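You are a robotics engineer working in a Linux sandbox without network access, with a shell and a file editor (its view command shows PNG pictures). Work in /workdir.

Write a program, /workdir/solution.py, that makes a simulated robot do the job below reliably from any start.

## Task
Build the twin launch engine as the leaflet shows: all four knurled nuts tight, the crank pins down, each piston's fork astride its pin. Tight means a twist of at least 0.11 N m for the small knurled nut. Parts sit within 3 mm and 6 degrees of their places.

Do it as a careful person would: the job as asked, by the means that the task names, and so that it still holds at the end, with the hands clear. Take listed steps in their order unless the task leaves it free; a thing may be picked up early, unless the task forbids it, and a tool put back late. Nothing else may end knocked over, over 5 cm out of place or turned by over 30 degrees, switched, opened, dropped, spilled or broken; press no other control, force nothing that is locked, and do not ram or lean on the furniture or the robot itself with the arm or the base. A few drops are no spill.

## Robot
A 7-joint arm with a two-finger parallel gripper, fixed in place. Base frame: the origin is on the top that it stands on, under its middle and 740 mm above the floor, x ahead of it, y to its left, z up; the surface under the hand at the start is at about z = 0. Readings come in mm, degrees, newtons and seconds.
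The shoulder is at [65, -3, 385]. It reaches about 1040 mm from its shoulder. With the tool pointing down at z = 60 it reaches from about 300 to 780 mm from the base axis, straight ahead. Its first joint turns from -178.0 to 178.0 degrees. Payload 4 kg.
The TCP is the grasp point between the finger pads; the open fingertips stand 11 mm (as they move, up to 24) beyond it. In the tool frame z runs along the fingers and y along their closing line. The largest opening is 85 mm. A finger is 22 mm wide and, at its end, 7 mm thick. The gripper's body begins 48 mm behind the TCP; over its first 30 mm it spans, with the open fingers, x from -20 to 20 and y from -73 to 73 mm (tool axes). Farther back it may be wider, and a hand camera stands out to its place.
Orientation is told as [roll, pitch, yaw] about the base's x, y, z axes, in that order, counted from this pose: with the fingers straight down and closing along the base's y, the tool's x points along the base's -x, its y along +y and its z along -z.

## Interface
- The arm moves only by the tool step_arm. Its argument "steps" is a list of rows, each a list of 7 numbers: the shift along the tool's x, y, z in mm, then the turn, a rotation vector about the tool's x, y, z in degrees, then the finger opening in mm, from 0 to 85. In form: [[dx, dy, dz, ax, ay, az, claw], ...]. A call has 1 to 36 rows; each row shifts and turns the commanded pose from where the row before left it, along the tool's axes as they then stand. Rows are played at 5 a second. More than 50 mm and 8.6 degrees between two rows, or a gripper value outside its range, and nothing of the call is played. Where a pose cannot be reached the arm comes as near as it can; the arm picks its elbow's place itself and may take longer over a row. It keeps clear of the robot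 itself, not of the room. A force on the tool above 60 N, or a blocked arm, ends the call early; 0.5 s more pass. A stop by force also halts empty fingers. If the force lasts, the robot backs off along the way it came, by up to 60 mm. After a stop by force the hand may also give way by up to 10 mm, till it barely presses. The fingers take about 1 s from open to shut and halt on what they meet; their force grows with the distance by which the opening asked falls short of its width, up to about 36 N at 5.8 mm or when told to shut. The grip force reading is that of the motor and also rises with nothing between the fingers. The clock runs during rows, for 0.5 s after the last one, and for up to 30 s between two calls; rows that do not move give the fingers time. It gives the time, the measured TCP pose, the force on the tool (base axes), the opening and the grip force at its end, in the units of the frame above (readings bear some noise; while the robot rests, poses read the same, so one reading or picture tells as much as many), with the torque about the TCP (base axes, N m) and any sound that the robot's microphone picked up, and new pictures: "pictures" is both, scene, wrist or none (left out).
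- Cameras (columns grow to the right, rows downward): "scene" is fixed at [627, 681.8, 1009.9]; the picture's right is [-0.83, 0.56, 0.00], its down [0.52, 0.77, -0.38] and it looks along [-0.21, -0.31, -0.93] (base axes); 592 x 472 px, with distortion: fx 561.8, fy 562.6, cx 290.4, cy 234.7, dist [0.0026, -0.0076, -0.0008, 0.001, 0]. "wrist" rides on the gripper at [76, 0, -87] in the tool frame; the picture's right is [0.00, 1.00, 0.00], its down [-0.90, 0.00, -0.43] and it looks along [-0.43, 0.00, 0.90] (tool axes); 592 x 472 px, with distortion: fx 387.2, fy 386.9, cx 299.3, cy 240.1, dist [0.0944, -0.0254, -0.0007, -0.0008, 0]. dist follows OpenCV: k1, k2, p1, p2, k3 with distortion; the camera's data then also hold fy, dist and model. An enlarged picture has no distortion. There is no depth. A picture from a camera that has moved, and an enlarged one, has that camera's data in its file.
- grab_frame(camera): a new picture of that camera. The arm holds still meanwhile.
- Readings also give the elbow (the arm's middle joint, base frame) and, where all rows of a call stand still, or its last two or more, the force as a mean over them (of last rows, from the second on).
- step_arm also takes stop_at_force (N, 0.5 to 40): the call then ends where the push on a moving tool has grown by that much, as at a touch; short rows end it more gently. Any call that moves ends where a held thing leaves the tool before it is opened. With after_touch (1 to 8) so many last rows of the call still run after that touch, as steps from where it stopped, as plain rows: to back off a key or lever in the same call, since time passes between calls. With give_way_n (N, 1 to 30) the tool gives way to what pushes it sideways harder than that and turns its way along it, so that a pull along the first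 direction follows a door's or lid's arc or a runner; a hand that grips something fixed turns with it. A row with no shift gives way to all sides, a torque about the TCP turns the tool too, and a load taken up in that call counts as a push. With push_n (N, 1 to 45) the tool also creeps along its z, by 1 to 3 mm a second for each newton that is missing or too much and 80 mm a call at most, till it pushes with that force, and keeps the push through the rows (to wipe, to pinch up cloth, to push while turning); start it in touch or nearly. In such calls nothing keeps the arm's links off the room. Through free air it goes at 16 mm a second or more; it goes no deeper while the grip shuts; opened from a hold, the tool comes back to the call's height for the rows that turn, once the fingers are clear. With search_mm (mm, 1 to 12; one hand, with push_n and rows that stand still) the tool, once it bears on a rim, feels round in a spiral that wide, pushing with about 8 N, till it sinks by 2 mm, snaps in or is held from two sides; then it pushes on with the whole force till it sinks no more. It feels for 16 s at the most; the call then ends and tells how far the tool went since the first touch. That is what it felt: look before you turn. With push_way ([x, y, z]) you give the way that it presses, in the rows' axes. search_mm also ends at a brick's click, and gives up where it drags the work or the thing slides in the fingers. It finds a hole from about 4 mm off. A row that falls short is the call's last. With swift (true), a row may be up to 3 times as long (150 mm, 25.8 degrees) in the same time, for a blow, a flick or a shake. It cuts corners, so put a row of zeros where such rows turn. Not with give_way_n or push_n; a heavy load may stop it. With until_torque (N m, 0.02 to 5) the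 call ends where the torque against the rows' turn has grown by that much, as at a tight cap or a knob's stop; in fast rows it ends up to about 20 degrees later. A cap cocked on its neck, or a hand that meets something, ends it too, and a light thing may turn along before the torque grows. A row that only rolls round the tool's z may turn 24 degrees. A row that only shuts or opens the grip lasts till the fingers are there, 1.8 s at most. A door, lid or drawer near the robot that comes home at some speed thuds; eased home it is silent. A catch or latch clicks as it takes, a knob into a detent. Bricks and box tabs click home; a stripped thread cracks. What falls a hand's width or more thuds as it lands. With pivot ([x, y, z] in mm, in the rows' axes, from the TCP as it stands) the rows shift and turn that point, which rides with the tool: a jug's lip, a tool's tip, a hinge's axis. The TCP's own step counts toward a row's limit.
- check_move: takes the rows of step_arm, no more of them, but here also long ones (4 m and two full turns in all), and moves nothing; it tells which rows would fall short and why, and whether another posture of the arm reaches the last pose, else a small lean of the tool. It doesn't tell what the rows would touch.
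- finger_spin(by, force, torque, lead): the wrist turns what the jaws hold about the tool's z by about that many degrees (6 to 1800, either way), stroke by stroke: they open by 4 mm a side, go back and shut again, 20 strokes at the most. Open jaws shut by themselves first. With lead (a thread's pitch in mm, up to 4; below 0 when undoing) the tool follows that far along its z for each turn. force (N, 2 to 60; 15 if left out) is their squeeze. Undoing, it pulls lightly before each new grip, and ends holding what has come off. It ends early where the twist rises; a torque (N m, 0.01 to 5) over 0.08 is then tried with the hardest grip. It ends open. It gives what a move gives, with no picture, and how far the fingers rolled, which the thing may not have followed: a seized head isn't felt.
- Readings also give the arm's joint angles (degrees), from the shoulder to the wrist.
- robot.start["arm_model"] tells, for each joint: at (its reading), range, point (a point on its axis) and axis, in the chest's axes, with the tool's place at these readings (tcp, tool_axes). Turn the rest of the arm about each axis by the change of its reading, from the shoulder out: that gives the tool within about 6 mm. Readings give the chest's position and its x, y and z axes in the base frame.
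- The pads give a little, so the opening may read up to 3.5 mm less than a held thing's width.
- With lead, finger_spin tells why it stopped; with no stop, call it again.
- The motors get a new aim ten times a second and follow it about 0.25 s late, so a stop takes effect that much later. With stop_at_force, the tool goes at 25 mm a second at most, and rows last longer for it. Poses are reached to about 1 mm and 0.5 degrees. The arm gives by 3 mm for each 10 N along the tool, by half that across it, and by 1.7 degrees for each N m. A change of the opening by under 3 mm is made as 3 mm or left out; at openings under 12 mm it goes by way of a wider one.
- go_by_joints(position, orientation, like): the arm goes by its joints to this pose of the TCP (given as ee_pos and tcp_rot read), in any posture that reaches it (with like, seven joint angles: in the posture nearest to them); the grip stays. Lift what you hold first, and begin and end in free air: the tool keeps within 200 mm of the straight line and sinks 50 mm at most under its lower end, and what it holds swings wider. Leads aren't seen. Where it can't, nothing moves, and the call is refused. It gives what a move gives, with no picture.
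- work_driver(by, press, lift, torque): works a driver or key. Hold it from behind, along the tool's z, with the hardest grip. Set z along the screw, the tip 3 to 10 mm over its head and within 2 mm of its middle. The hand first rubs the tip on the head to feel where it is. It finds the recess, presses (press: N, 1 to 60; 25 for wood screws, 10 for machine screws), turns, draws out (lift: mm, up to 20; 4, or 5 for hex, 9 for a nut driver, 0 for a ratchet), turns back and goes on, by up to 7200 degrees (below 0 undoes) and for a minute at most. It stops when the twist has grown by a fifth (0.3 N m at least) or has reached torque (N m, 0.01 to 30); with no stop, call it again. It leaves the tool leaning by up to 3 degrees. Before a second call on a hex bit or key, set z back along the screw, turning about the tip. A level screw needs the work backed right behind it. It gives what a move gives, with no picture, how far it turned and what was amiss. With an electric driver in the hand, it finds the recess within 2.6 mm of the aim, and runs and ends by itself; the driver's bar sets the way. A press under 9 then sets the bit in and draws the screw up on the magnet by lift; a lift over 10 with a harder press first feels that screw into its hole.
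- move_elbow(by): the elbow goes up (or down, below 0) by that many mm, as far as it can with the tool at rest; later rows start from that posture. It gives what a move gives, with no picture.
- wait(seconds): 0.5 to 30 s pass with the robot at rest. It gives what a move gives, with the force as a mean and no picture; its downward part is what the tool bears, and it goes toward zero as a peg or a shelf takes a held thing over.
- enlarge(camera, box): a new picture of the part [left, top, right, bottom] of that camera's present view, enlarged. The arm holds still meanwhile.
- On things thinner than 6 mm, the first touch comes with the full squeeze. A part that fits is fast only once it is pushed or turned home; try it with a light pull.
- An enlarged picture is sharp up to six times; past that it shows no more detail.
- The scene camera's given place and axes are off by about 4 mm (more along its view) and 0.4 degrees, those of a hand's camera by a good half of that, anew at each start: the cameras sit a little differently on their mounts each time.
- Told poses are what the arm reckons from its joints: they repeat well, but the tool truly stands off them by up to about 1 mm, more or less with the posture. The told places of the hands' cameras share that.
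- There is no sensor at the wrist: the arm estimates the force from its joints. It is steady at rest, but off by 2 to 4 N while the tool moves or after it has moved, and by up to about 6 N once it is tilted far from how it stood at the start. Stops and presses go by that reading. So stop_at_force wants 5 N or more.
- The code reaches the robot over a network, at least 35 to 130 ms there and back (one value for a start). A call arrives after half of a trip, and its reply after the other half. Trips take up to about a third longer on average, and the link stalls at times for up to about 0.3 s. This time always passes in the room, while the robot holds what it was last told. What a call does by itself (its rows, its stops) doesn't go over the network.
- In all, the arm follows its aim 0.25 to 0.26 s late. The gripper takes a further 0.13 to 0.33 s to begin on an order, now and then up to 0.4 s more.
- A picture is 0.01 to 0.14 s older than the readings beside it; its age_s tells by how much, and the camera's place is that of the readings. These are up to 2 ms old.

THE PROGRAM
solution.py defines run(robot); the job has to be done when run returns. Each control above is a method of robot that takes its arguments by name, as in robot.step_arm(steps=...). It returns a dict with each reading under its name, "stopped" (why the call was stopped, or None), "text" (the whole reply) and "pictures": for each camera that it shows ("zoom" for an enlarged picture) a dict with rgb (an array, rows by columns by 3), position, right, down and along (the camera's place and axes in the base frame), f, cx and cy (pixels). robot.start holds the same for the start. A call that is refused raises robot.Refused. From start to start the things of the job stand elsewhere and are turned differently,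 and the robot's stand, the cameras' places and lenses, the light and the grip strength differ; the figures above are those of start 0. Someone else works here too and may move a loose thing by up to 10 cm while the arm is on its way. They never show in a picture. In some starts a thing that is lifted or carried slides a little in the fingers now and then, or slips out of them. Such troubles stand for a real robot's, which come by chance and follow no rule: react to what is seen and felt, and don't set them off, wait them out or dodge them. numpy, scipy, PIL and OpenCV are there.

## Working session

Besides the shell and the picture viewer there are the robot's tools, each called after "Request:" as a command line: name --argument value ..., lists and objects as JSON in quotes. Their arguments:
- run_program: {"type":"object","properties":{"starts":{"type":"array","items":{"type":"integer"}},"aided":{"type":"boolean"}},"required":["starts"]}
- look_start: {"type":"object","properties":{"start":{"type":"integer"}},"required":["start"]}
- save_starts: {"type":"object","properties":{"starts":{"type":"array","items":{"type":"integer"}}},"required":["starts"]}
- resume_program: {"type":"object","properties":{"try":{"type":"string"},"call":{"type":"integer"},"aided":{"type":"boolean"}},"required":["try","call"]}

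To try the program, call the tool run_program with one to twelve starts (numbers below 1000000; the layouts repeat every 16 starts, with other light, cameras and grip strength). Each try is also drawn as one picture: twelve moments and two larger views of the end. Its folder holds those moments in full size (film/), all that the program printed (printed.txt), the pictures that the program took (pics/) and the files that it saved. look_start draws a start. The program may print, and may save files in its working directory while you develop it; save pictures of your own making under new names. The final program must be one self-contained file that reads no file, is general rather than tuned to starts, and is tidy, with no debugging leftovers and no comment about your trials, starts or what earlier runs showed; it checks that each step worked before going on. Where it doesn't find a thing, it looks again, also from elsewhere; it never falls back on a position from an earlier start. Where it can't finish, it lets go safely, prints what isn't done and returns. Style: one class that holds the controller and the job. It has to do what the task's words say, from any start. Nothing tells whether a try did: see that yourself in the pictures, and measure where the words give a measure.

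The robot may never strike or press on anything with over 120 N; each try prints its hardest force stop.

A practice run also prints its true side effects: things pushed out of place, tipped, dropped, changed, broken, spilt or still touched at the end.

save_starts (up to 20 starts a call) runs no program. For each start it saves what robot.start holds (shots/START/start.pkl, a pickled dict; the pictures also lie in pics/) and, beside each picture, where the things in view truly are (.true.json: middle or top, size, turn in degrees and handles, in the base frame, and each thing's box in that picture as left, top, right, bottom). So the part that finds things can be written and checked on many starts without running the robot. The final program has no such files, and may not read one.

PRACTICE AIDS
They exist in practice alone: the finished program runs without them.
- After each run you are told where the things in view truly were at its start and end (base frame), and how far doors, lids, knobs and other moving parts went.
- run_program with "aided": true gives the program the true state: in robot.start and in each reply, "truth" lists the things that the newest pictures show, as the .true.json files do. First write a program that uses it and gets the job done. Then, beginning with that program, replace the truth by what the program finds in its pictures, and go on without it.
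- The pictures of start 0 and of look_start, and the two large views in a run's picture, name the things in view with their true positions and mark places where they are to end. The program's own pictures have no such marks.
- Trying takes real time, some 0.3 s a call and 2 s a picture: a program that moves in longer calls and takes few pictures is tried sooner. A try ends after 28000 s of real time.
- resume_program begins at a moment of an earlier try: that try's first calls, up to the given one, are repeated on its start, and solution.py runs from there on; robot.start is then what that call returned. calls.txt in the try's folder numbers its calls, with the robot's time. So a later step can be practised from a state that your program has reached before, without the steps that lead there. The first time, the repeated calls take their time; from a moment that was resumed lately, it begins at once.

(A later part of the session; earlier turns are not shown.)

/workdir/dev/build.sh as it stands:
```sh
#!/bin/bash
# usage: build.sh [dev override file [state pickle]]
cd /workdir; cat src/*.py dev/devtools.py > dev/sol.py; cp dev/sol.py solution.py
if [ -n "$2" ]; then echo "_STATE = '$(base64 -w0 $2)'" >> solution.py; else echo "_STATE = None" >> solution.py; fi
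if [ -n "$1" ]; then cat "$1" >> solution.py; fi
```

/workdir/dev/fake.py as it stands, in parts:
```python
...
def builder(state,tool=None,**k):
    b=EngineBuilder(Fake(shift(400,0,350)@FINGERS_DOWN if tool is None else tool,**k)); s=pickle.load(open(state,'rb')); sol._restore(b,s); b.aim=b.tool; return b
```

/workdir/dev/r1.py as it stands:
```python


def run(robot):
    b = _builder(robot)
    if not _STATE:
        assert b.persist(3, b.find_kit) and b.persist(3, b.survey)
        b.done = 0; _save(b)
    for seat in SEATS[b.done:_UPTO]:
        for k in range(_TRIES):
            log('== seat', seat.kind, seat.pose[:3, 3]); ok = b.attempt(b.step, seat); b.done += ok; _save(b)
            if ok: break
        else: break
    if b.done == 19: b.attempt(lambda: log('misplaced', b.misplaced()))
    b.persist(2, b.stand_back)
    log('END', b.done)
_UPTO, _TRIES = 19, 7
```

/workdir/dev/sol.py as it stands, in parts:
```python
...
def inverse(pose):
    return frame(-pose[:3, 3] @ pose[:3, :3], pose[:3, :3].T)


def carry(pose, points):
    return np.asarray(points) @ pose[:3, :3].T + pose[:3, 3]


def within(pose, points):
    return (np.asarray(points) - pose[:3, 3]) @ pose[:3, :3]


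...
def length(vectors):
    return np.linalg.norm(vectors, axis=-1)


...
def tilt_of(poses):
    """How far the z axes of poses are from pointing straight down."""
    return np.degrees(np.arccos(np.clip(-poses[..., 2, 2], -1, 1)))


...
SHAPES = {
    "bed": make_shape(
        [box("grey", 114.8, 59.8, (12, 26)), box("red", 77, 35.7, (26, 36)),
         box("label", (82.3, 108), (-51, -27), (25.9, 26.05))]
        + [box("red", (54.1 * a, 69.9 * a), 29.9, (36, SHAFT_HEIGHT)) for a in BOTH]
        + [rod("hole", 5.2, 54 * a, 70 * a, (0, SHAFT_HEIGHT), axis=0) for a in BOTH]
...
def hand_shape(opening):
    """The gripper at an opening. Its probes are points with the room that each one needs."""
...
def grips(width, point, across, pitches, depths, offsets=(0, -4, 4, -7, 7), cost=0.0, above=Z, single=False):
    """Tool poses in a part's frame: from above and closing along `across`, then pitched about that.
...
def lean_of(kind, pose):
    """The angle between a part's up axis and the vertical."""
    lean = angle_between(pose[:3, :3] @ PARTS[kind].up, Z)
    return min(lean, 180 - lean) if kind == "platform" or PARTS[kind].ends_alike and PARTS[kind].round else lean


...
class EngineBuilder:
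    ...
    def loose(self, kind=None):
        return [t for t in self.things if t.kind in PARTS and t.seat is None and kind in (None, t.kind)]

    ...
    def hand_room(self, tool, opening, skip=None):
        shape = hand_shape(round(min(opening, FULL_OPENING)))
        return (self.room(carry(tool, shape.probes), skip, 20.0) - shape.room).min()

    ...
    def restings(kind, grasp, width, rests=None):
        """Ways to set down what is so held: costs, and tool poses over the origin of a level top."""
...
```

```bash
cd /workdir; cat src/50_arm.py
```

```text
class EngineBuilder:
    """The controller and the job."""

    def __init__(self, robot):
        self.robot = robot
        self.take_in(robot.start)
        self.aim = self.tool
        self.claw = FULL_OPENING
        self.mount = np.eye(4)
        self.kit = self.bed = self.wood = self.held = self.grasp = self.width = None
        self.things = [self.new_thing("stand", np.eye(4))]
        self.last_seen = None
        self.former, self.decoys, self.barred = [], [], []
        self.engine_lost, self.trouble = False, "it could not be gripped handily"

    @staticmethod
    def new_thing(kind, pose, shape=None):
        return Record(kind=kind, shape=shape or SHAPES[kind], pose=pose, seat=None, failures=0)

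    def others(self, thing):
        return [other for other in self.things if other is not thing and other is not self.held]

    def loose(self, kind=None):
        return [t for t in self.things if t.kind in PARTS and t.seat is None and kind in (None, t.kind)]

    def fitted(self, kind):
        return [t for t in self.things if t.kind == kind and (t.seat or kind == "bed")]

    # ------------------------------------------------------------ the arm

    def take_in(self, reply):
        self.reply = reply
        axes = Rotation.from_euler("xyz", reply["tcp_rot"], degrees=True).as_matrix()
        self.tool = frame(reply["ee_pos"], axes) @ FINGERS_DOWN
        self.joints = np.array(reply["joint angles"], float)
        self.opening = float(reply["opening"])

    def call(self, control, **arguments):
        """Calls a control of the robot. Losing the held part interrupts whatever was going on."""
        self.take_in(getattr(self.robot, control)(**arguments))
        if self.reply["stopped"]:
            self.aim = self.tool
        if self.held:
            self.held.pose = self.tool @ self.grasp
            if "left the tool" in self.reply["text"] or not self.grip_holds():
                log("  slip", self.opening, self.reply["finger_force"], within(self.kit, self.held.pose[:3, 3]))
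                self.lose(self.held, "slipped out of the fingers")
        return self.reply

    def grip_holds(self):
        return -4.5 < self.opening - self.width < 3

    def rows_to(self, goal, stride):
        """Rows of step_arm for a straight move, and where they end: shifts go by tenths of a mm."""
        start = pose = self.aim
        way, swing = goal[:3, 3] - start[:3, 3], turn_vector(start[:3, :3].T @ goal[:3, :3])
        count = int(max(1, np.ceil(length(way) / stride), np.ceil(length(swing) / min(8, 1 + stride / 3))))
        rows = []
        for share in np.linspace(0, 1, count + 1)[1:]:
            step = np.round(within(pose, start[:3, 3] + share * way), 1)
            twist = np.round(turn_vector(pose[:3, :3].T @ (start @ turn(swing, share))[:3, :3]), 2)
            rows.append([*step.tolist(), *twist.tolist(), self.claw])
            pose = pose @ shift(*step) @ turn(twist, 1)
        return rows, pose

    def move(self, goal, stride=20, **options):
        """Moves the tool straight to a pose. Tells whether it got there without a stop."""
        rows, end = self.rows_to(goal, stride)
        for first in range(0, len(rows), 36):
            reply = self.call("step_arm", steps=rows[first:first + 36], **options)
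            if reply["stopped"] or "out of reach" in reply["text"]:
                self.aim = self.tool
                return False
        self.aim = end
        return True

    def set_claw(self, opening):
        self.claw = float(np.clip(opening, 0, FULL_OPENING))
        self.call("step_arm", steps=[[0, 0, 0, 0, 0, 0, self.claw]] * 3)

    def hand(self, tool):
        return self.new_thing("hand", tool, hand_shape(round(self.opening)))

    # ------------------------------------------------------------ room to move

    def room(self, points, skip=None, most=40.0):
        """Each point's distance from the mat, the walls and the known things."""
        result = np.minimum(points[:, 2], most)
        if self.kit is not None:
            result = np.minimum(result, (WALLS - within(self.kit, points)[:, :2]).min(1))
        low, high = points.min(0) - most, points.max(0) + most
        for thing in self.others(skip):
            middle = carry(thing.pose, thing.shape.middle)
            if length(np.clip(middle, low, high) - middle) < thing.shape.radius:
                local = within(thing.pose, points)
                near = np.flatnonzero(solid_distance(thing.shape.bounds, local) < result)
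                if len(near):
                    result[near] = np.minimum(result[near], distance(thing.shape, local[near]))
        return result

    def hand_room(self, tool, opening, skip=None):
        shape = hand_shape(round(min(opening, FULL_OPENING)))
        return (self.room(carry(tool, shape.probes), skip, 20.0) - shape.room).min()

    def arm_room(self, joints):
        """The room left around the forearm and the wrist, whose joints stand out to both sides."""
        elbow, wrist, tool = arm_links(joints)
        rails = [np.linspace(carry(elbow, 45 * side * Y), wrist[:3, 3], 8) for side in BOTH]
        spine = np.vstack([*rails, carry(wrist, [-35 * Y, 35 * Y]), carry(tool, [-270 * Z, -230 * Z])])
        return self.room(spine, most=80.0).min() - 50

    def posture(self, tool):
        """The cost and the joint angles of the handiest posture for a pose, or None."""
        if any(length(tool[:3, 3] - pose[:3, 3]) < 30 and (tool * pose)[:3, :3].sum() > 2.95 for pose in self.barred):
            return None
        return next((found for found in postures(tool) if self.arm_room(found[1]) > 5), None)

    def load_points(self):
        """Points on the hand and on what it holds, in the tool's frame."""
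        points = hand_shape(round(self.opening)).probes[::3]
        return np.vstack([points, carry(self.grasp, self.held.shape.points[::4])]) if self.held else points

    def line_is_clear(self, start, goal):
        """Whether a straight move keeps clear, or at least comes no nearer to things than its ends."""
        points, way = self.load_points(), goal[:3, 3] - start[:3, 3]
        rooms = [self.room(carry(start, points) + share * way, most=8.0).min()
                 for share in np.linspace(0, 1, 2 + int(length(way) / 15))]
        return min(rooms) > min(5, rooms[0] - 0.5, rooms[-1] - 0.5)

    def swing_is_clear(self, start, first, last):
        """Whether hand, load and arm keep well clear on a joint move from a tool pose."""
        points, origin = self.load_points(), arm_links(first)[2][:3, 3]
        floor = 95 if length(arm_links(last)[2][:3, 3] - origin) > 90 else 30
        least = min(0, self.arm_room(first) - 2)
        for share in np.linspace(0, 1, 4 + int(np.abs(last - first).max() / 5)):
            joints = first + share * (last - first)
            placed = carry(arm_links(joints)[2], points) + (start[:3, 3] - origin) * (1 - share)
            if placed[:, 2].min() < floor or self.room(placed, most=16.0).min() < 15 or self.arm_room(joints) < least:
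                return False
        return True

    def swing(self, goal, joints, halvings=4):
        """A joint move. One that the robot refuses as too wide is made in halves."""
        angles = Rotation.from_matrix((goal @ FINGERS_DOWN)[:3, :3]).as_euler("xyz", degrees=True)
        try:
            reply = self.call("go_by_joints", position=goal[:3, 3].tolist(), orientation=angles.tolist(),
                              like=joints.tolist())
        except self.robot.Refused:
            log("  ref", halvings, self.joints.round(), joints.round())
            half = (self.joints + joints) / 2
            return (halvings > 0 and self.swing_is_clear(self.tool, self.joints, joints)
                    and self.swing(arm_links(half)[2], half, halvings - 1) and self.swing(goal, joints, halvings - 1))
        if reply["stopped"]:
            raise InterruptedError("the arm met something on its way")
        self.aim = goal
        return True

    def raised(self, tool, height):
        """The pose lifted to a height, and drawn in or out so that the arm neither folds nor stretches too far."""
        if tool[2, 3] > height - 5:
            return tool
        inward = unit((SHOULDER - tool[:3, 3]) * (1, 1, 0))
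        paths = [np.linspace(tool, shift(*(drawn * inward + (height - tool[2, 3]) * Z)) @ tool, 6)
                 for drawn in (0, 30, -30, 60, -60, 100, -100, 150)]
        paths.sort(key=lambda path: max(440, reach_left(path).max()) // 8)
        return next((path[-1] for path in paths if postures(path[-1]) and self.line_is_clear(tool, path[-1])), tool)

    def travel(self, goal):
        """Takes the tool to a pose in free air: up as far as needed, across, and down.

        Where no single joint move gets across, it goes by way of a posture high over the table.
        """
        final = self.posture(goal)
        routes = [(None, height) for height in (0, 120, 150, 180, 210, 250, 290, 340)]
        routes += itertools.product((0.5, 0, 1, None), (150, 250, 340, 420))
        refusals = 0
        for detour, height in routes if final else ():
            up, over = self.raised(self.aim, height), self.raised(goal, height)
            first, last = (min((q for _, q in postures(tool)), key=lambda q: length(q - near), default=near)
                           for tool, near in ((up, self.joints), (over, final[1])))
            stops = [(up, self.joints if up is self.aim else first), (over, last)]
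            if detour is not None:
                x, y, _ = (1 - detour) * up[:3, 3] + detour * over[:3, 3] - SHOULDER
                high = np.array([np.degrees(np.arctan2(y, x)), 15, 0, 85, 0, 75, (first[6] + last[6]) / 2])
                stops.insert(1, (arm_links(high)[2], high))
            if all(self.swing_is_clear(*start, end[1]) for start, end in zip(stops, stops[1:])):
                if up is not self.aim and not self.move(up):
                    return False
                if all(self.swing_is_clear(self.tool, self.joints, q) and self.swing(tool, q) for tool, q in stops[1:]):
                    return over is goal or self.move(goal)
                refusals += 1
                if refusals > 3:
                    break
        return False

    # ------------------------------------------------------------ looking

    def snap(self, points=None, camera="wrist"):
        """An enlarged picture that holds the points, or the camera's whole view."""
        lens = self.robot.start["pictures"][camera]
        size = np.array(lens["rgb"].shape[1::-1])
        low, high = np.zeros(2), size
        if points is not None:
            eye = Record(pose=self.tool @ CAMERA @ self.mount, f=lens["f"], centre=np.array([lens["cx"], lens["cy"]]))
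            pixels = np.clip(project(eye, points), 0, size)
            half = size / 2 * np.clip(((np.ptp(pixels, axis=0) + 16) / size).max(), 1 / 6, 1)
            middle = np.clip((pixels.min(0) + pixels.max(0)) / 2, half, size - half)
            low, high = middle - half, middle + half
        picture = self.robot.enlarge(camera=camera, box=[int(edge) for edge in (*low, *high)])["pictures"]["zoom"]
        if camera != "wrist":
            return make_view(picture)
        view = make_view(picture, self.mount)
        view.tool = view.told @ inverse(CAMERA)
        view.blockers = [self.hand(view.tool)]
        return view

    def snap_thing(self, thing, margin=5.0):
        """A picture of a thing, taken once the arm has come to rest."""
        self.call("wait", seconds=0.5)
        points = carry(thing.pose, thing.shape.edges)
        return self.snap(np.vstack([points + margin * side * way for side in BOTH for way in (X, Y)]))

    def eye_poses(self, eye, target, yaws=range(0, 360, 30)):
        """Tool poses, with their costs, that have the camera at a place and the target in its clear view."""
        outward = unit((eye - SHOULDER) * (1, 1, 0))
        for lean, yaw in itertools.product((0, 15, -15, 30, 45), yaws):
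            camera = frame(eye, (turn(np.cross(outward, Z), lean) @ turn(Z, yaw) @ FINGERS_DOWN @ CAMERA)[:3, :3])
            right, down, along = within(camera, target)
            if along > 0 and abs(right) < 0.3 * along and -0.3 * along < down < 0.15 * along:
                yield abs(lean) / 40 + np.hypot(right, down) / along, camera @ inverse(CAMERA)

    def go_to_best(self, options):
        """Travels to the handiest of some tool poses, each given with a cost of its own."""
        rated = []
        for cost, tool in sorted(options, key=lambda option: option[0]):
            reached = self.posture(tool)
            if reached and self.hand_room(tool, self.opening) > 12:
                rated.append((cost + reached[0] + np.abs(reached[1] - self.joints).max() / 300, tool))
            if len(rated) > 12:
                break
        return any(self.travel(tool) for _, tool in sorted(rated, key=lambda option: option[0])[:3])

    def look_from(self, eye, target, yaws=range(0, 360, 30)):
        return self.go_to_best(self.eye_poses(eye, target, yaws))

    def look_at(self, points, far, earlier=(), skip=None):
        """Brings the camera to where it sees the points well, and from a side unlike the earlier views'."""
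        target, options = points.mean(0), []
        points = points[::1 + len(points) // 40]
        for slant, heading, extra in itertools.product((22, 38, 8), range(0, 360, 30), (0, 70)):
            way = carry(turn(Z, heading) @ turn(Y, slant), Z)
            eye = target + (far + extra) * way
            unseen = blocked(Record(pose=shift(*eye), blockers=[]), points, self.others(skip)).mean()
            like = sum(max(0, 1 - angle_between(way, unit(view.pose[:3, 3] - target)) / 45) for view in earlier)
            options += [(cost + 5 * unseen + 5 * like + extra / 100 + abs(slant - 25) / 40, tool)
                        for cost, tool in self.eye_poses(eye, target, [heading + 180, heading + 90, heading - 90, heading])]
        return self.go_to_best(options)
```

```bash
cd /workdir; cat src/20_models.py; cat dev/fake.py dev/devtools.py dev/ed.py
```

```text
# ---------------------------------------------------------------- the kit
# Kit frame: on the mat under the engine's middle, x towards the FLY WHEEL label, z up.

BOARD_TOP, SHAFT_HEIGHT, SOCKET_TOP = 12.0, 66.0, 45.3
STUDS = [(62 * a, 21 * b) for a in BOTH for b in BOTH]
SOCKETS = [(43 * a, 21 * b) for a in BOTH for b in BOTH]
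PILLAR_STANDS = [(x, y) for x in (-203, -156) for y in (-43, -93)]
PISTON_HOLDERS = [(195, 50), (285, 50)]
CRANK_REST, PLATFORM_REST, WHEEL_REST = (-12, -140), (-262, 57), (170, -140)
STOWED = ([("pillar", (*at, 60.5)) for at in PILLAR_STANDS] + [("piston", (*at, 12.5)) for at in PISTON_HOLDERS]
          + [("platform", (*PLATFORM_REST, 24))])
LEAFLET_SLOPE = turn(X, 57)
WALLS = (660, 545)

SHAPES = {
    "bed": make_shape(
        [box("grey", 114.8, 59.8, (12, 26)), box("red", 77, 35.7, (26, 36)),
         box("label", (82.3, 108), (-51, -27), (25.9, 26.05))]
        + [box("red", (54.1 * a, 69.9 * a), 29.9, (36, SHAFT_HEIGHT)) for a in BOTH]
        + [rod("hole", 5.2, 54 * a, 70 * a, (0, SHAFT_HEIGHT), axis=0) for a in BOTH]
        + [rod("steel", 2.5, SHAFT_HEIGHT, 88.7, at, bevel=1.2) for at in STUDS]
        + [rod("red", 7.87, 36, SOCKET_TOP, at) for at in SOCKETS]
        + [rod("hole", 3.7, 36, SOCKET_TOP, at, bevel=-1.15) for at in SOCKETS]
        + [rod("steel", 2.3, 36, 39, (22 * a, 30 * b)) for a in BOTH for b in BOTH], 1.5),
    "board": make_shape([box("wood", 370, (-190, 120), (0, BOARD_TOP))], 2.0),
    "rests": make_shape(
        [rod("block", 11.7, 12, 21.3, at) for at in PILLAR_STANDS]
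        + [rod("hole", 3.8, 12, 21.3, at) for at in PILLAR_STANDS]
        + [box("block", 12.7, 17.3, (12, 32.2), shift(*at, 0)) for at in PISTON_HOLDERS]
        + [box("hole", 3.8, 9.4, (12, 32.2), shift(*at, 0)) for at in PISTON_HOLDERS]
        + [box("block", (56 * a, 68 * a), 14, (12, 34), shift(*CRANK_REST, 0)) for a in BOTH]
        + [rod("hole", 5.2, 56 * a + CRANK_REST[0], 68 * a + CRANK_REST[0], (CRANK_REST[1], 34), axis=0)
           for a in BOTH]
        + [box("block", (46.3 * a, 53.5 * a), 34, (12, 19), shift(*PLATFORM_REST, 0)) for a in BOTH]
        + [box("block", 13.2, (22.5 * a, 30.2 * a), (12, 18), shift(*WHEEL_REST, 0)) for a in BOTH]
        + [box("block", (11.7 * a, 15.7 * a), 14, (12, 23), shift(*WHEEL_REST, 0)) for a in BOTH], 2.0),
    "leaflet": make_shape([box("paper", 213, (0, 300), (-5, 0), LEAFLET_SLOPE)], 6.0),
    "sill": make_shape([box("paper", (615, WALLS[0]), (-800, 90), (405, 455))], 20.0),
    "stand": make_shape([box("dark", (-90, 122), (-130, 215), (65, 102)), rod("grey", 110, 0, 65),
                         rod("dark", 45, 100, 900, (-45, 165)), rod("paper", 55, 100, 440, (60, 0))], 20.0),
    "crank": make_shape(
        [rod("brass", 9.9, -8, 8, axis=0), rod("steel", 5, -14, 14, axis=0),
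         rod("steel", 5, -80.3, -34, axis=0, bevel=1), rod("steel", 5, 34, 105.5, axis=0, bevel=1),
         rod("steel", 8, 72.2, 79.8, axis=0)]
        + [rod("steel", 8, 47 * a, 51.5 * a, axis=0) for a in BOTH]
        + [rod("steel", 4, 18 * a, 30 * a, (0, -9), axis=0) for a in BOTH]
        + [rod("steel", radius, low * a, (low + 5.8) * a, (0, drop), axis=0) for a in BOTH
           for low in (13.1, 29.1) for radius, drop in ((9.8, 0), (8, -9))]),
    "keep": make_shape(
        [box("brass", 7.85, (12 * a, 28.85 * a), 5.85) for a in BOTH]
        + [box("brass", 7.85, 12, 5.85), box("hole", 7.85, 5.35, (-5.85, -0.7)), rod("brass", 2.9, 5.85, 9)]
        + [rod("hole", 2.95, -5.85, 5.85, (0, 21 * a)) for a in BOTH]),
    "nut": make_shape([rod("brass", 8.43, -4, 6), rod("brass", 5.8, -6, -3), rod("hole", 2.82, -6, 6)], 0.7),
    "wheel": make_shape(
        [rod("steel", 35.9, -8.1, 8.1, bevel=0.8), rod("red", 26.9, -8.15, 8.15), rod("steel", 11, -11, 11),
         rod("hole", 5.2, -11, 11, bevel=-1.1)], 1.3),
    "pillar": make_shape([rod("steel", 6, -39.5, 39.5), rod("steel", 3.55, -47.5, 47.5, bevel=1.15)]),
    "platform": make_shape(
        [box("red", 54, 28, 5)] + [rod("hole", 12.2, -5, 5, (24 * a, 0)) for a in BOTH]
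        + [rod("hole", 3.85, -5, 5, at) for at in SOCKETS], 1.3),
    "cylinder": make_shape(
        [rod("brass", 12, 0, 10, bevel=1.5), rod("stave", 18, 11, 47), rod("hole", 10.2, 0, 51, bevel=-1.5)]
        + [rod("brass", 18.8, low, low + 4) for low in (7, 47)]
        + [rod("brass", 18.25, low, low + 2.5) for low in (17, 38.5)], 1.3),
    "piston": make_shape(
        [box("brass", 3.25, 8.6, (0, 19)), box("hole", 3.25, 4.3, (0, 13)), rod("steel", 3.5, 19, 88),
         rod("steel", 9.95, 88, 103.5, bevel=0.6), rod("steel", 4, 100, 149, bevel=1.1)]
        + [rod("dark", 10, low, low + 1.2) for low in (93.5, 98.5)]),
    "head": make_shape(
        [rod("brass", 10, 0, 8, bevel=1.2), rod("brass", 19, 6, 11, bevel=0.6),
         rod("brass", 9, 9, 21, bevel=0.6), rod("hole", 4.5, 0, 21)]),
}


# ---------------------------------------------------------------- the robot

SHOULDER = np.array([60.0, 0.0, 385.0])
UPPER_ARM, FOREARM, HAND = 421.0, 314.5, 309.5
FINGERS_DOWN = turn(Y, 180)
CAMERA = frame([75.7, 0, -87], turn(Y, -25.45)[:3, :3] @ turn(Z, 90)[:3, :3])
FULL_OPENING = 85.0


def fingertip(opening):
    """How far the fingertips stand beyond the TCP; the linkage pushes them out as it shuts."""
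    return np.sqrt(57.5 ** 2 - (opening / 2 - 5.7) ** 2) - 33.0


def link(half_width, half_thickness, start, end):
    """A bar of the finger linkage between two (y, z) pivots."""
    way = np.subtract(end, start)
    pose = shift(0, *start) @ turn(X, np.degrees(np.arctan2(way[1], way[0])))
    return box("dark", half_width, (-half_thickness, length(way) + half_thickness), half_thickness, pose)


@lru_cache(None)
def hand_shape(opening):
    """The gripper at an opening. Its probes are points with the room that each one needs."""
    half, tip = opening / 2, fingertip(opening)
    swing = np.radians(-6.7 + 46 * (1 - opening / FULL_OPENING))
    knuckle = np.array([30.6 + 31.7 * np.cos(swing), -83.5 + 31.7 * np.sin(swing)])
    pads, links = [], []
    for side in BOTH:
        mirror = np.array([side, 1])
        heel, toe = mirror * (half + 25.5, tip - 51), mirror * (half + 7.5, tip - 44.5)
        pads += [box("dark", 11, (side * half, side * (half + 7.5)), (tip - 37.5, tip)),
                 box("dark", 8, (side * (half + 7.5), side * (half + 13)), (tip - 40, tip - 9))]
        links += [link(13.5, 6, toe, heel), link(19.5, 6, mirror * (13.2, -77.5), toe),
                  link(13.5, 6, mirror * knuckle, heel)]
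    body = [box("dark", 19, 42, (-80, -64)), box("dark", 30, 42, (-100, -80)), rod("dark", 46, -250, -100),
            box("dark", (62, 100), 16, (-122, -84)), box("dark", (-68, -30), 20, (-128, -80)),
            box("paper", (40, 85), 46, (-170, -138))]
    shape = make_shape(pads + links, 2.0)
    groups = [(make_shape(solids, step).points, room)
              for solids, step, room in ((pads, 1.6, 0.0), (links, 3.5, 2.5), (body, 5.0, 5.0))]
    shape.probes = np.vstack([points for points, _ in groups])
    shape.room = np.concatenate([np.full(len(points), room) for points, room in groups])
    return shape


def arm_links(joints):
    """The poses of elbow, wrist and tool at the given joint angles. Elbow and wrist bend about y."""
    q = joints
    elbow = shift(*SHOULDER) @ turn(Z, q[0]) @ turn(Y, q[1]) @ shift(0, 0, UPPER_ARM) @ turn(Z, -q[2])
    wrist = elbow @ turn(Y, q[3]) @ shift(0, 0, FOREARM) @ turn(Z, -q[4])
    return elbow, wrist, wrist @ turn(Y, q[5]) @ turn(Z, 180 - q[6]) @ shift(0, 0, HAND)


def reach_left(tools):
    """How much farther the arm could stretch at tool poses."""
    return UPPER_ARM + FOREARM - 4 - length(tools[..., :3, 3] - HAND * tools[..., :3, 2] - SHOULDER)


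def postures(tool):
    """Joint angles that reach a tool pose with the elbow high, each with how awkward it is."""
    reach = carry(tool, -HAND * Z) - SHOULDER
    span = length(reach)
    if span < 268 or reach_left(tool) < 0:
        return []
    bend = 180 - np.degrees(np.arccos((UPPER_ARM ** 2 + FOREARM ** 2 - span ** 2) / (2 * UPPER_ARM * FOREARM)))
    lift = np.degrees(np.arccos((UPPER_ARM ** 2 + span ** 2 - FOREARM ** 2) / (2 * UPPER_ARM * span)))
    highest = carry(turn(unit(np.cross(reach, Z)), lift), reach / span)
    found = []
    for swivel in (0, -20, 20, -40, 40):
        upper = carry(turn(reach / span, swivel), highest)
        q = [np.degrees(np.arctan2(upper[1], upper[0])), angle_between(upper, Z)]
        if upper[:2] @ reach[:2] < 0:
            q = [np.degrees(np.arctan2(-upper[1], -upper[0])), -q[1]]
        axes = turn(Z, q[0]) @ turn(Y, q[1])
        fore = within(axes, reach - UPPER_ARM * upper)
        q += [-np.degrees(np.arctan2(fore[1], fore[0])), bend]
        rest = (axes @ turn(Z, -q[2]) @ turn(Y, bend)).T @ tool
        for side in BOTH:
            wrist = np.degrees([-np.arctan2(side * rest[1, 2], side * rest[0, 2]),
                                side * np.arccos(np.clip(rest[2, 2], -1, 1)),
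                                np.arctan2(side * rest[2, 1], side * rest[2, 0])])
            if (np.abs([q[0], q[2], *wrist]) < (165, 120, 160, 112, 160)).all():
                awkward = (abs(swivel) / 40 + (wrist[0] / 110) ** 2 + max(0, 30 - abs(wrist[1])) / 12
                           + max(0, 35 - bend) / 20 + max(0, bend - 118) / 14
                           + max(0, abs(wrist[2]) - 120) / 60)
                found.append((awkward, np.array([*q, *wrist])))
    return sorted(found, key=lambda entry: entry[0])

from ov import *
import sol
sol.log=lambda *a: print(*map(sol._fmt,a))
class Fake:
    class Refused(Exception): pass
    def __init__(self, tool, joints=None, opening=85):
        self.tool=tool; self.q=postures(tool)[0][1] if joints is None else np.array(joints); self.o=opening; self.start=self.reply(); self.trace=[]
    def reply(self):
        return {'ee_pos':self.tool[:3,3].tolist(),'tcp_rot':Rotation.from_matrix((self.tool@FINGERS_DOWN)[:3,:3]).as_euler('xyz',degrees=True).tolist(),'joint angles':list(self.q),'opening':self.o,'stopped':None,'text':'','finger_force':0}
    def step_arm(self,steps,**k):
        for r in steps: self.tool=self.tool@shift(*r[:3])@turn(np.array(r[3:6]),1)
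        p=postures(self.tool)
        if p: self.q=min((q for _,q in p),key=lambda q:length(q-self.q))
        self.trace.append(('step',self.tool[:3,3].round())); return self.reply()
    def go_by_joints(self,position,orientation,like):
        self.tool=frame(position,Rotation.from_euler('xyz',orientation,degrees=True).as_matrix())@FINGERS_DOWN; self.q=np.array(like); self.trace.append(('swing',self.tool[:3,3].round(),self.q.round())); return self.reply()
    def wait(self,seconds): return self.reply()
def builder(state,tool=None,**k):
    b=EngineBuilder(Fake(shift(400,0,350)@FINGERS_DOWN if tool is None else tool,**k)); s=pickle.load(open(state,'rb')); sol._restore(b,s); b.aim=b.tool; return b


import pickle as _pickle, time as _time, os as _os, base64 as _b64
_T0 = _time.time(); _CALLS = [0]; _B = [None]
def _fmt(x):
    if isinstance(x, (float, np.floating)): return '%.2f' % x
    if isinstance(x, np.ndarray): return '[' + ' '.join('%.1f' % v if abs(v) > 20 else '%.2f' % v for v in x.ravel()) + ']'
    if isinstance(x, (tuple, list)): return '(' + ' '.join(map(_fmt, x)) + ')'
    return str(x)
_LOG = [None]
def log(*a):
    if _LOG[0] is None: _LOG[0] = open('log.txt', 'w')
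    print('%d|%.0f' % (_CALLS[0], _time.time() - _T0), *map(_fmt, a), file=_LOG[0], flush=True)
_USUAL = ('time', 'ee_pos', 'tcp_rot', 'ft_', 'opening', 'finger_force', 'joint', 'elbow', 'chest', 'mean force')
class _Counted:
    def __init__(self, robot):
        self._r = robot; self.start = dict(robot.start); self.Refused = robot.Refused
        if _STATE:
            self.start = dict(robot.wait(seconds=0.5)); _CALLS[0] += 1
            self.start['pictures'] = {c: robot.grab_frame(camera=c)['pictures'][c] for c in ('wrist', 'scene')}; _CALLS[0] += 2
    def __getattr__(self, name):
        f = getattr(self._r, name)
        def g(**k):
            try: r = f(**k)
            except self.Refused as e:
                log('   ! refused', name, str(e)[:300]); raise
            _CALLS[0] += 1
            extra = [l for l in r.get('text', '').split('\n') if l and not l.startswith(_USUAL)]
            if extra and name not in ('enlarge', 'grab_frame'): log('   !', name, ' | '.join(extra))
            if name == 'step_arm' and _B[0] is not None and _B[0].kit is not None:
                room = _B[0].arm_room(np.array(r['joint angles']))
                if room < 3: log('   ARMROOM', room, np.array(r['joint angles']).round())
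            return r
        return g
def _state(b):
    return dict(joints=b.joints, opening=b.opening, done=getattr(b, 'done', None), former=[(t.kind, t.pose) for t in b.former], last_seen=b.last_seen, kit=b.kit, mount=b.mount, wood=b.wood, aim=b.aim, claw=b.claw, grasp=b.grasp, width=getattr(b, 'width', None), calls=_CALLS[0],
        things=[dict(kind=t.kind, pose=t.pose, seat=next((i for i, s in enumerate(SEATS) if s is t.seat), None), failures=t.failures, held=t is b.held,
                     solids=[vars(s) for s in t.shape.solids] if t.kind == 'cloth' else None) for t in b.things])
def _save(b, tag=''):
    _pickle.dump(_state(b), open('state_%04d%s.pkl' % (_CALLS[0], tag), 'wb'))
def _restore(b, s):
    for k in ('kit', 'mount', 'wood', 'aim', 'claw', 'grasp', 'width'): setattr(b, k, s[k])
    b.things = []; _CALLS[0] += s['calls']
    for d in s['things']:
        t = b.new_thing(d['kind'], d['pose'], make_shape([Record(**x) for x in d['solids']], 8.0) if d['solids'] else None)
        t.seat = None if d['seat'] is None else SEATS[d['seat']]; t.failures = d['failures']; b.things.append(t)
        if d['held']: b.held = t
    if not any(t.kind == 'sill' for t in b.things): b.things.append(b.new_thing('sill', b.kit))
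    b.bed = b.things[1]; b.last_seen = s.get('last_seen'); b.former = [b.new_thing(*f) for f in s.get('former', [])]; b.done = s.get('done')
def _builder(robot):
    b = EngineBuilder(_Counted(robot))
    if _STATE: _restore(b, _pickle.loads(_b64.b64decode(_STATE)))
    _B[0] = b
    return b
def sub(f,a,b,n=1):
    f='/workdir/src/'+f; s=open(f).read(); assert s.count(a)>=1,(f,a); assert n!=1 or s.count(a)==1,(f,a,s.count(a)); open(f,'w').write(s.replace(a,b))
def between(f,a,b,new):
    f='/workdir/src/'+f; s=open(f).read(); assert s.count(a)==1,(a,s.count(a)); i=s.index(a); j=s.index(b,i+1); open(f,'w').write(s[:i]+new+s[j:])
```

```bash
cd /workdir; ls runs | tail -22; grep -n "nut" runs/039_start59/log.txt | grep -E "inspect|found|park|TROUBLE" | cut -c1-170 | head -30; grep -n -E "park|^[0-9|]+ plan" runs/039_start59/log.txt | head -20 | cut -c1-150
```

```text
039_start50
039_start52
039_start55
039_start56
039_start58
039_start59
039_start60
040_start52
041_start60
042_start58
043_start58
044_start58
045_start60
046_start60
047_start66
047_start67
047_start68
047_start69
047_start70
047_start74
047_start75
047_start76
9:51|139 found nut [-399.8 36.0 6.62] 3.79 0.69 0.83
10:51|139 found nut [-288.4 150.0 5.84] 0.99 0.65 0.90
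11:51|139 found nut [-314.5 -171.4 19.39] 1.85 0.55 0.84
12:51|139 found nut [-250.7 -124.3 19.68] 4.62 0.53 0.92
73:229|355 inspect nut 2 [-251.1 -123.8 17.85] 0.00 0.55 0.97 (1.94 4.62)
97:300|496 inspect nut 2 [-289.2 150.3 6.67] 180.00 0.55 0.92 (1.21 179.88)
103:311|522 TROUBLE there is no room to set the nut down
106:311|522 TROUBLE there is no room to set the nut down
109:311|522 TROUBLE there is no room to set the nut down
112:311|522 TROUBLE there is no room to set the nut down
115:311|522 TROUBLE there is no room to set the nut down
118:311|522 TROUBLE there is no room to set the nut down
121:311|522 TROUBLE there is no room to set the nut down
123:311|522 TROUBLE there is no room to set the nut down
125:311|522 TROUBLE there is no room to set the nut down
127:311|522 TROUBLE there is no room to set the nut down
17:58|173 plan (5.45 True 69.80 73.80 1.48)
40:150|280 plan (2.73 True 15.70 27.70 0.01)
56:188|314 plan (7.82 True 57.70 69.70 24.96)
74:229|359 plan (1.93 True 16.90 28.90 0.00)
98:300|511 plan (0.76 False 16.90 28.90 0.55)
102:311|522   park False False
105:311|522   park False False
108:311|522   park False False
111:311|522   park False False
114:311|522   park False False
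117:311|522   park False False
120:311|522   park False False
122:311|522   park False False
124:311|522   park False False
126:311|522   park False False
```

```bash
cd /workdir; grep -E "inspect nut|park|plan|TROUBLE" runs/047_start75/log.txt | cut -c1-150 | head -40; for r in runs/03[2-9]_* runs/047_*; do grep -H -E "inspect (nut|head|keep|cylinder)" $r/log.txt 2>/dev/null | awk '{ if ($8+0 > 60) print $1,$3,$5,$6,$7,$8 }'; done | head -70
```

```text
58|156 plan (5.33 True 69.80 73.80 0.67)
188|308 plan (2.75 True 15.70 27.70 0.01)
226|342 plan (8.09 True 57.70 69.70 24.77)
269|379 inspect nut 2 [-250.7 -124.4 18.56] 0.00 0.52 1.00 (0.54 3.34)
269|382 plan (1.87 True 16.90 28.90 0.00)
336|511 inspect nut 2 [-289.6 149.6 6.17] 180.00 0.57 0.96 (1.00 179.91)
336|524 plan (2.58 False 16.90 28.90 3.55)
347|666   park [-8.41 -118.3 40.0] 176.42
363|689 inspect nut 2 [-10.47 -114.2 17.84] 180.00 0.50 0.99 (1.20 3.88)
363|728 plan (0.84 False 16.90 28.90 0.17)
372|889   park [-6.63 -121.4 40.1] 177.91
386|915 inspect nut 2 [-9.89 -114.7 17.64] 180.00 0.50 1.00 (1.32 0.40)
386|949 plan (0.86 False 16.90 28.90 0.84)
395|1099   park [-8.07 -118.9 40.1] 177.04
409|1125 inspect nut 2 [-9.96 -114.8 17.53] 180.00 0.50 1.00 (0.72 0.46)
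409|1163 plan (0.84 False 16.90 28.90 0.50)
418|1311   park [-6.46 -121.7 40.1] 178.27
432|1337 inspect nut 2 [-10.25 -114.3 17.71] 180.00 0.50 1.00 (1.03 0.91)
432|1394 plan (0.93 False 16.90 28.90 0.56)
441|1590   park [-8.37 -118.4 39.1] 178.25
455|1612 inspect nut 2 [-10.25 -114.3 17.76] 180.00 0.50 1.00 (0.98 0.76)
455|1652 plan (1.91 False 16.90 28.90 2.32)
464|1783   park [-8.22 -118.7 39.9] 177.39
480|1805 inspect nut 2 [-10.52 -114.6 17.80] 180.00 0.50 1.00 (1.10 2.60)
480|1835 plan (0.84 False 16.90 28.90 0.98)
489|1950   park [-6.53 -121.6 39.9] 176.78
runs/032_start12/log.txt:463|653 nut [-339.7 -202.2 9.70] 90.00
runs/032_start12/log.txt:490|675 nut [-159.9 67.8 21.4] 90.00
runs/032_start4/log.txt:215|302 keep [-392.7 12.69 8.13] 90.00
runs/032_start4/log.txt:244|330 keep [243.7 -130.4 20.8] 90.00
runs/032_start5/log.txt:820|1060 cylinder [192.7 137.8 19.69] 90.01
runs/034_start22/log.txt:832|1267 cylinder [398.1 -99.0 19.51] 90.00
runs/034_start22/log.txt:843|1280 cylinder [397.9 -98.9 19.29] 89.99
runs/034_start22/log.txt:853|1293 cylinder [398.0 -99.0 19.34] 90.00
runs/034_start22/log.txt:863|1307 cylinder [398.4 -98.6 19.76] 89.99
runs/034_start22/log.txt:872|1320 cylinder [398.0 -98.8 19.36] 89.99
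runs/034_start22/log.txt:882|1333 cylinder [397.9 -98.9 19.36] 90.00
runs/034_start25/log.txt:794|1136 cylinder [394.0 -39.4 18.82] 89.99
runs/034_start25/log.txt:887|1266 cylinder [167.2 -59.7 31.2] 90.00
runs/034_start27/log.txt:600|1248 nut [-288.8 150.1 6.89] 180.00
runs/034_start27/log.txt:629|1281 nut [-10.07 -116.7 22.0] 90.00
runs/034_start27/log.txt:859|1788 nut [-400.2 36.2 8.23] 175.93
runs/034_start27/log.txt:891|1823 nut [-9.92 -117.3 22.0] 90.00
runs/036_start32/log.txt:387|782 nut [-377.2 42.9 11.87] 90.00
runs/036_start32/log.txt:412|916 nut [-8.41 -114.1 21.3] 90.00
runs/036_start38/log.txt:738|1418 cylinder [397.6 -100.9 19.10] 90.00
runs/036_start38/log.txt:746|1425 cylinder [397.7 -100.9 19.42] 89.99
runs/036_start38/log.txt:754|1432 cylinder [397.5 -100.9 19.44] 90.00
runs/036_start38/log.txt:762|1438 cylinder [397.4 -100.9 19.11] 89.99
runs/036_start38/log.txt:770|1445 cylinder [397.5 -101.0 19.38] 90.00
runs/036_start38/log.txt:778|1452 cylinder [397.6 -100.8 19.25] 89.99
runs/036_start38/log.txt:786|1460 cylinder [397.4 -100.8 19.11] 90.00
runs/036_start41/log.txt:726|1435 cylinder [394.3 -39.3 18.46] 90.00
runs/036_start41/log.txt:751|1481 cylinder [268.4 -28.5 30.6] 90.00
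runs/036_start43/log.txt:317|618 nut [-289.5 148.8 6.23] 180.00
runs/036_start43/log.txt:348|737 nut [-7.41 -113.8 22.2] 90.00
runs/038_start38/log.txt:741|767 cylinder [397.6 -101.0 19.23] 90.00
runs/039_start50/log.txt:431|744 nut [-383.9 -32.6 9.48] 90.00
runs/039_start50/log.txt:463|776 nut [-383.6 -32.9 9.39] 90.00
runs/039_start50/log.txt:495|807 nut [-383.7 -32.7 9.44] 90.00
runs/039_start50/log.txt:527|839 nut [-383.6 -32.7 9.21] 90.00
runs/039_start52/log.txt:142|230 keep [-392.9 11.43 8.91] 90.00
runs/039_start52/log.txt:169|303 keep [244.0 -127.9 20.4] 90.00
runs/039_start59/log.txt:300|496 nut [-289.2 150.3 6.67] 180.00
runs/039_start60/log.txt:450|723 nut [-339.0 -201.8 9.89] 90.00
runs/039_start60/log.txt:477|859 nut [-161.8 67.6 21.5] 90.00
runs/047_start66/log.txt:393|699 nut [-385.2 -34.7 9.40] 90.00
runs/047_start68/log.txt:144|249 keep [-392.8 12.42 8.82] 90.00
runs/047_start68/log.txt:169|319 keep [260.0 -115.0 20.9] 90.00
runs/047_start69/log.txt:763|1290 cylinder [194.1 136.7 19.59] 90.01
runs/047_start69/log.txt:795|1608 cylinder [299.4 -98.8 31.7] 90.00
runs/047_start70/log.txt:726|1124 cylinder [397.6 -100.2 18.22] 90.00
runs/047_start75/log.txt:336|511 nut [-289.6 149.6 6.17] 180.00
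runs/047_start75/log.txt:363|689 nut [-10.47 -114.2 17.84] 180.00
runs/047_start75/log.txt:386|915 nut [-9.89 -114.7 17.64] 180.00
runs/047_start75/log.txt:409|1125 nut [-9.96 -114.8 17.53] 180.00
runs/047_start75/log.txt:432|1337 nut [-10.25 -114.3 17.71] 180.00
runs/047_start75/log.txt:455|1612 nut [-10.25 -114.3 17.76] 180.00
runs/047_start75/log.txt:480|1805 nut [-10.52 -114.6 17.80] 180.00
runs/047_start76/log.txt:440|716 nut [-338.8 -200.0 12.20] 90.00
runs/047_start76/log.txt:470|745 nut [-251.9 -209.1 8.98] 90.00
```

```bash
cd /workdir; export OMP_NUM_THREADS=1 OPENBLAS_NUM_THREADS=1; dev/build.sh dev/r1.py; cd dev; cat > t_nutflip.py <<'E'
from fake import *
import sol
b=builder('../runs/047_start75/state_0379.pkl')
nut=min(b.loose('nut'),key=lambda t:length(within(b.kit,t.pose[:3,3])[:2]-(-10,-114)))
print(within(b.kit,nut.pose[:3,3]),lean_of('nut',nut.pose))
nut.pose[2,3]=18
for pitch in (170,165,160,155,150):
  for d in (-1,0,0.7,1.5,2.6):
    row=[]
    for off in (-7,-4,-2,0,2,4,7):
        g=grips(16.9,(0,0,1),Y,(pitch,),(d,),(off,))[0]
        tool=nut.pose@g.pose
        room=min(b.hand_room(tool,16.9,nut),9)
        h=hand_shape(17); low=(carry(tool,h.probes)[:,2]-h.room).min()-12
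        r=b.restings('nut',inverse(g.pose),16.9)
        if low>0.6 and r:
            c,t=r[0]; row.append('%+d: low %.1f cost %.1f tilt %.0f lean %.0f drop %.1f'%(off,low,c,tilt_of(t),lean_of('nut',t@inverse(g.pose)),carry(t@inverse(g.pose),SHAPES['nut'].edges)[:,2].min()))
    if row: print(pitch,d,' | '.join(row))
E
python t_nutflip.py
```

```text
[  -9.53 -115.55   18.55] 179.59746472950022
165 -1 -4: low 4.1 cost 10.0 tilt 55 lean 110 drop 3.2 | -2: low 3.6 cost 9.2 tilt 55 lean 110 drop 1.5 | +0: low 3.1 cost 8.4 tilt 55 lean 110 drop 0.0 | +2: low 2.6 cost 8.4 tilt 55 lean 110 drop 0.0 | +4: low 2.1 cost 8.1 tilt 60 lean 105 drop 0.0 | +7: low 1.3 cost 8.1 tilt 60 lean 105 drop 0.0
165 0 -4: low 3.1 cost 10.3 tilt 55 lean 110 drop 3.7 | -2: low 2.6 cost 9.5 tilt 55 lean 110 drop 2.1 | +0: low 2.1 cost 8.6 tilt 55 lean 110 drop 0.4 | +2: low 1.6 cost 8.4 tilt 55 lean 110 drop 0.0 | +4: low 1.1 cost 8.1 tilt 60 lean 105 drop 0.0
165 0.7 -2: low 1.9 cost 9.7 tilt 55 lean 110 drop 2.5 | +0: low 1.4 cost 8.8 tilt 55 lean 110 drop 0.9 | +2: low 0.9 cost 8.4 tilt 55 lean 110 drop -0.0
165 1.5 -2: low 1.2 cost 9.9 tilt 55 lean 110 drop 2.9 | +0: low 0.7 cost 9.1 tilt 55 lean 110 drop 1.3
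160 -1 -4: low 3.5 cost 9.5 tilt 50 lean 110 drop 2.3 | -2: low 2.8 cost 8.7 tilt 50 lean 110 drop 0.7 | +0: low 2.1 cost 8.1 tilt 55 lean 105 drop 0.1 | +2: low 1.5 cost 8.0 tilt 55 lean 105 drop 0.0 | +4: low 0.8 cost 7.8 tilt 60 lean 100 drop 0.0
160 0 -4: low 2.5 cost 9.8 tilt 50 lean 110 drop 2.9 | -2: low 1.9 cost 9.0 tilt 50 lean 110 drop 1.4 | +0: low 1.2 cost 8.3 tilt 50 lean 110 drop -0.0
160 0.7 -4: low 1.9 cost 10.0 tilt 50 lean 110 drop 3.4 | -2: low 1.2 cost 9.2 tilt 50 lean 110 drop 1.8
160 1.5 -4: low 1.1 cost 10.3 tilt 50 lean 110 drop 3.9
155 -1 -4: low 2.9 cost 9.2 tilt 50 lean 105 drop 2.5 | -2: low 2.0 cost 8.4 tilt 50 lean 105 drop 0.9 | +0: low 1.2 cost 7.8 tilt 55 lean 100 drop 0.3
155 0 -4: low 2.0 cost 9.5 tilt 50 lean 105 drop 3.1 | -2: low 1.1 cost 8.7 tilt 50 lean 105 drop 1.6
155 0.7 -4: low 1.3 cost 9.7 tilt 50 lean 105 drop 3.6
150 -1 -7: low 3.8 cost 9.7 tilt 45 lean 105 drop 3.6 | -4: low 2.3 cost 8.6 tilt 45 lean 105 drop 1.5 | -2: low 1.3 cost 7.9 tilt 45 lean 105 drop 0.1
150 0 -4: low 1.4 cost 9.0 tilt 45 lean 105 drop 2.2
150 0.7 -4: low 0.8 cost 9.2 tilt 45 lean 105 drop 2.7
```

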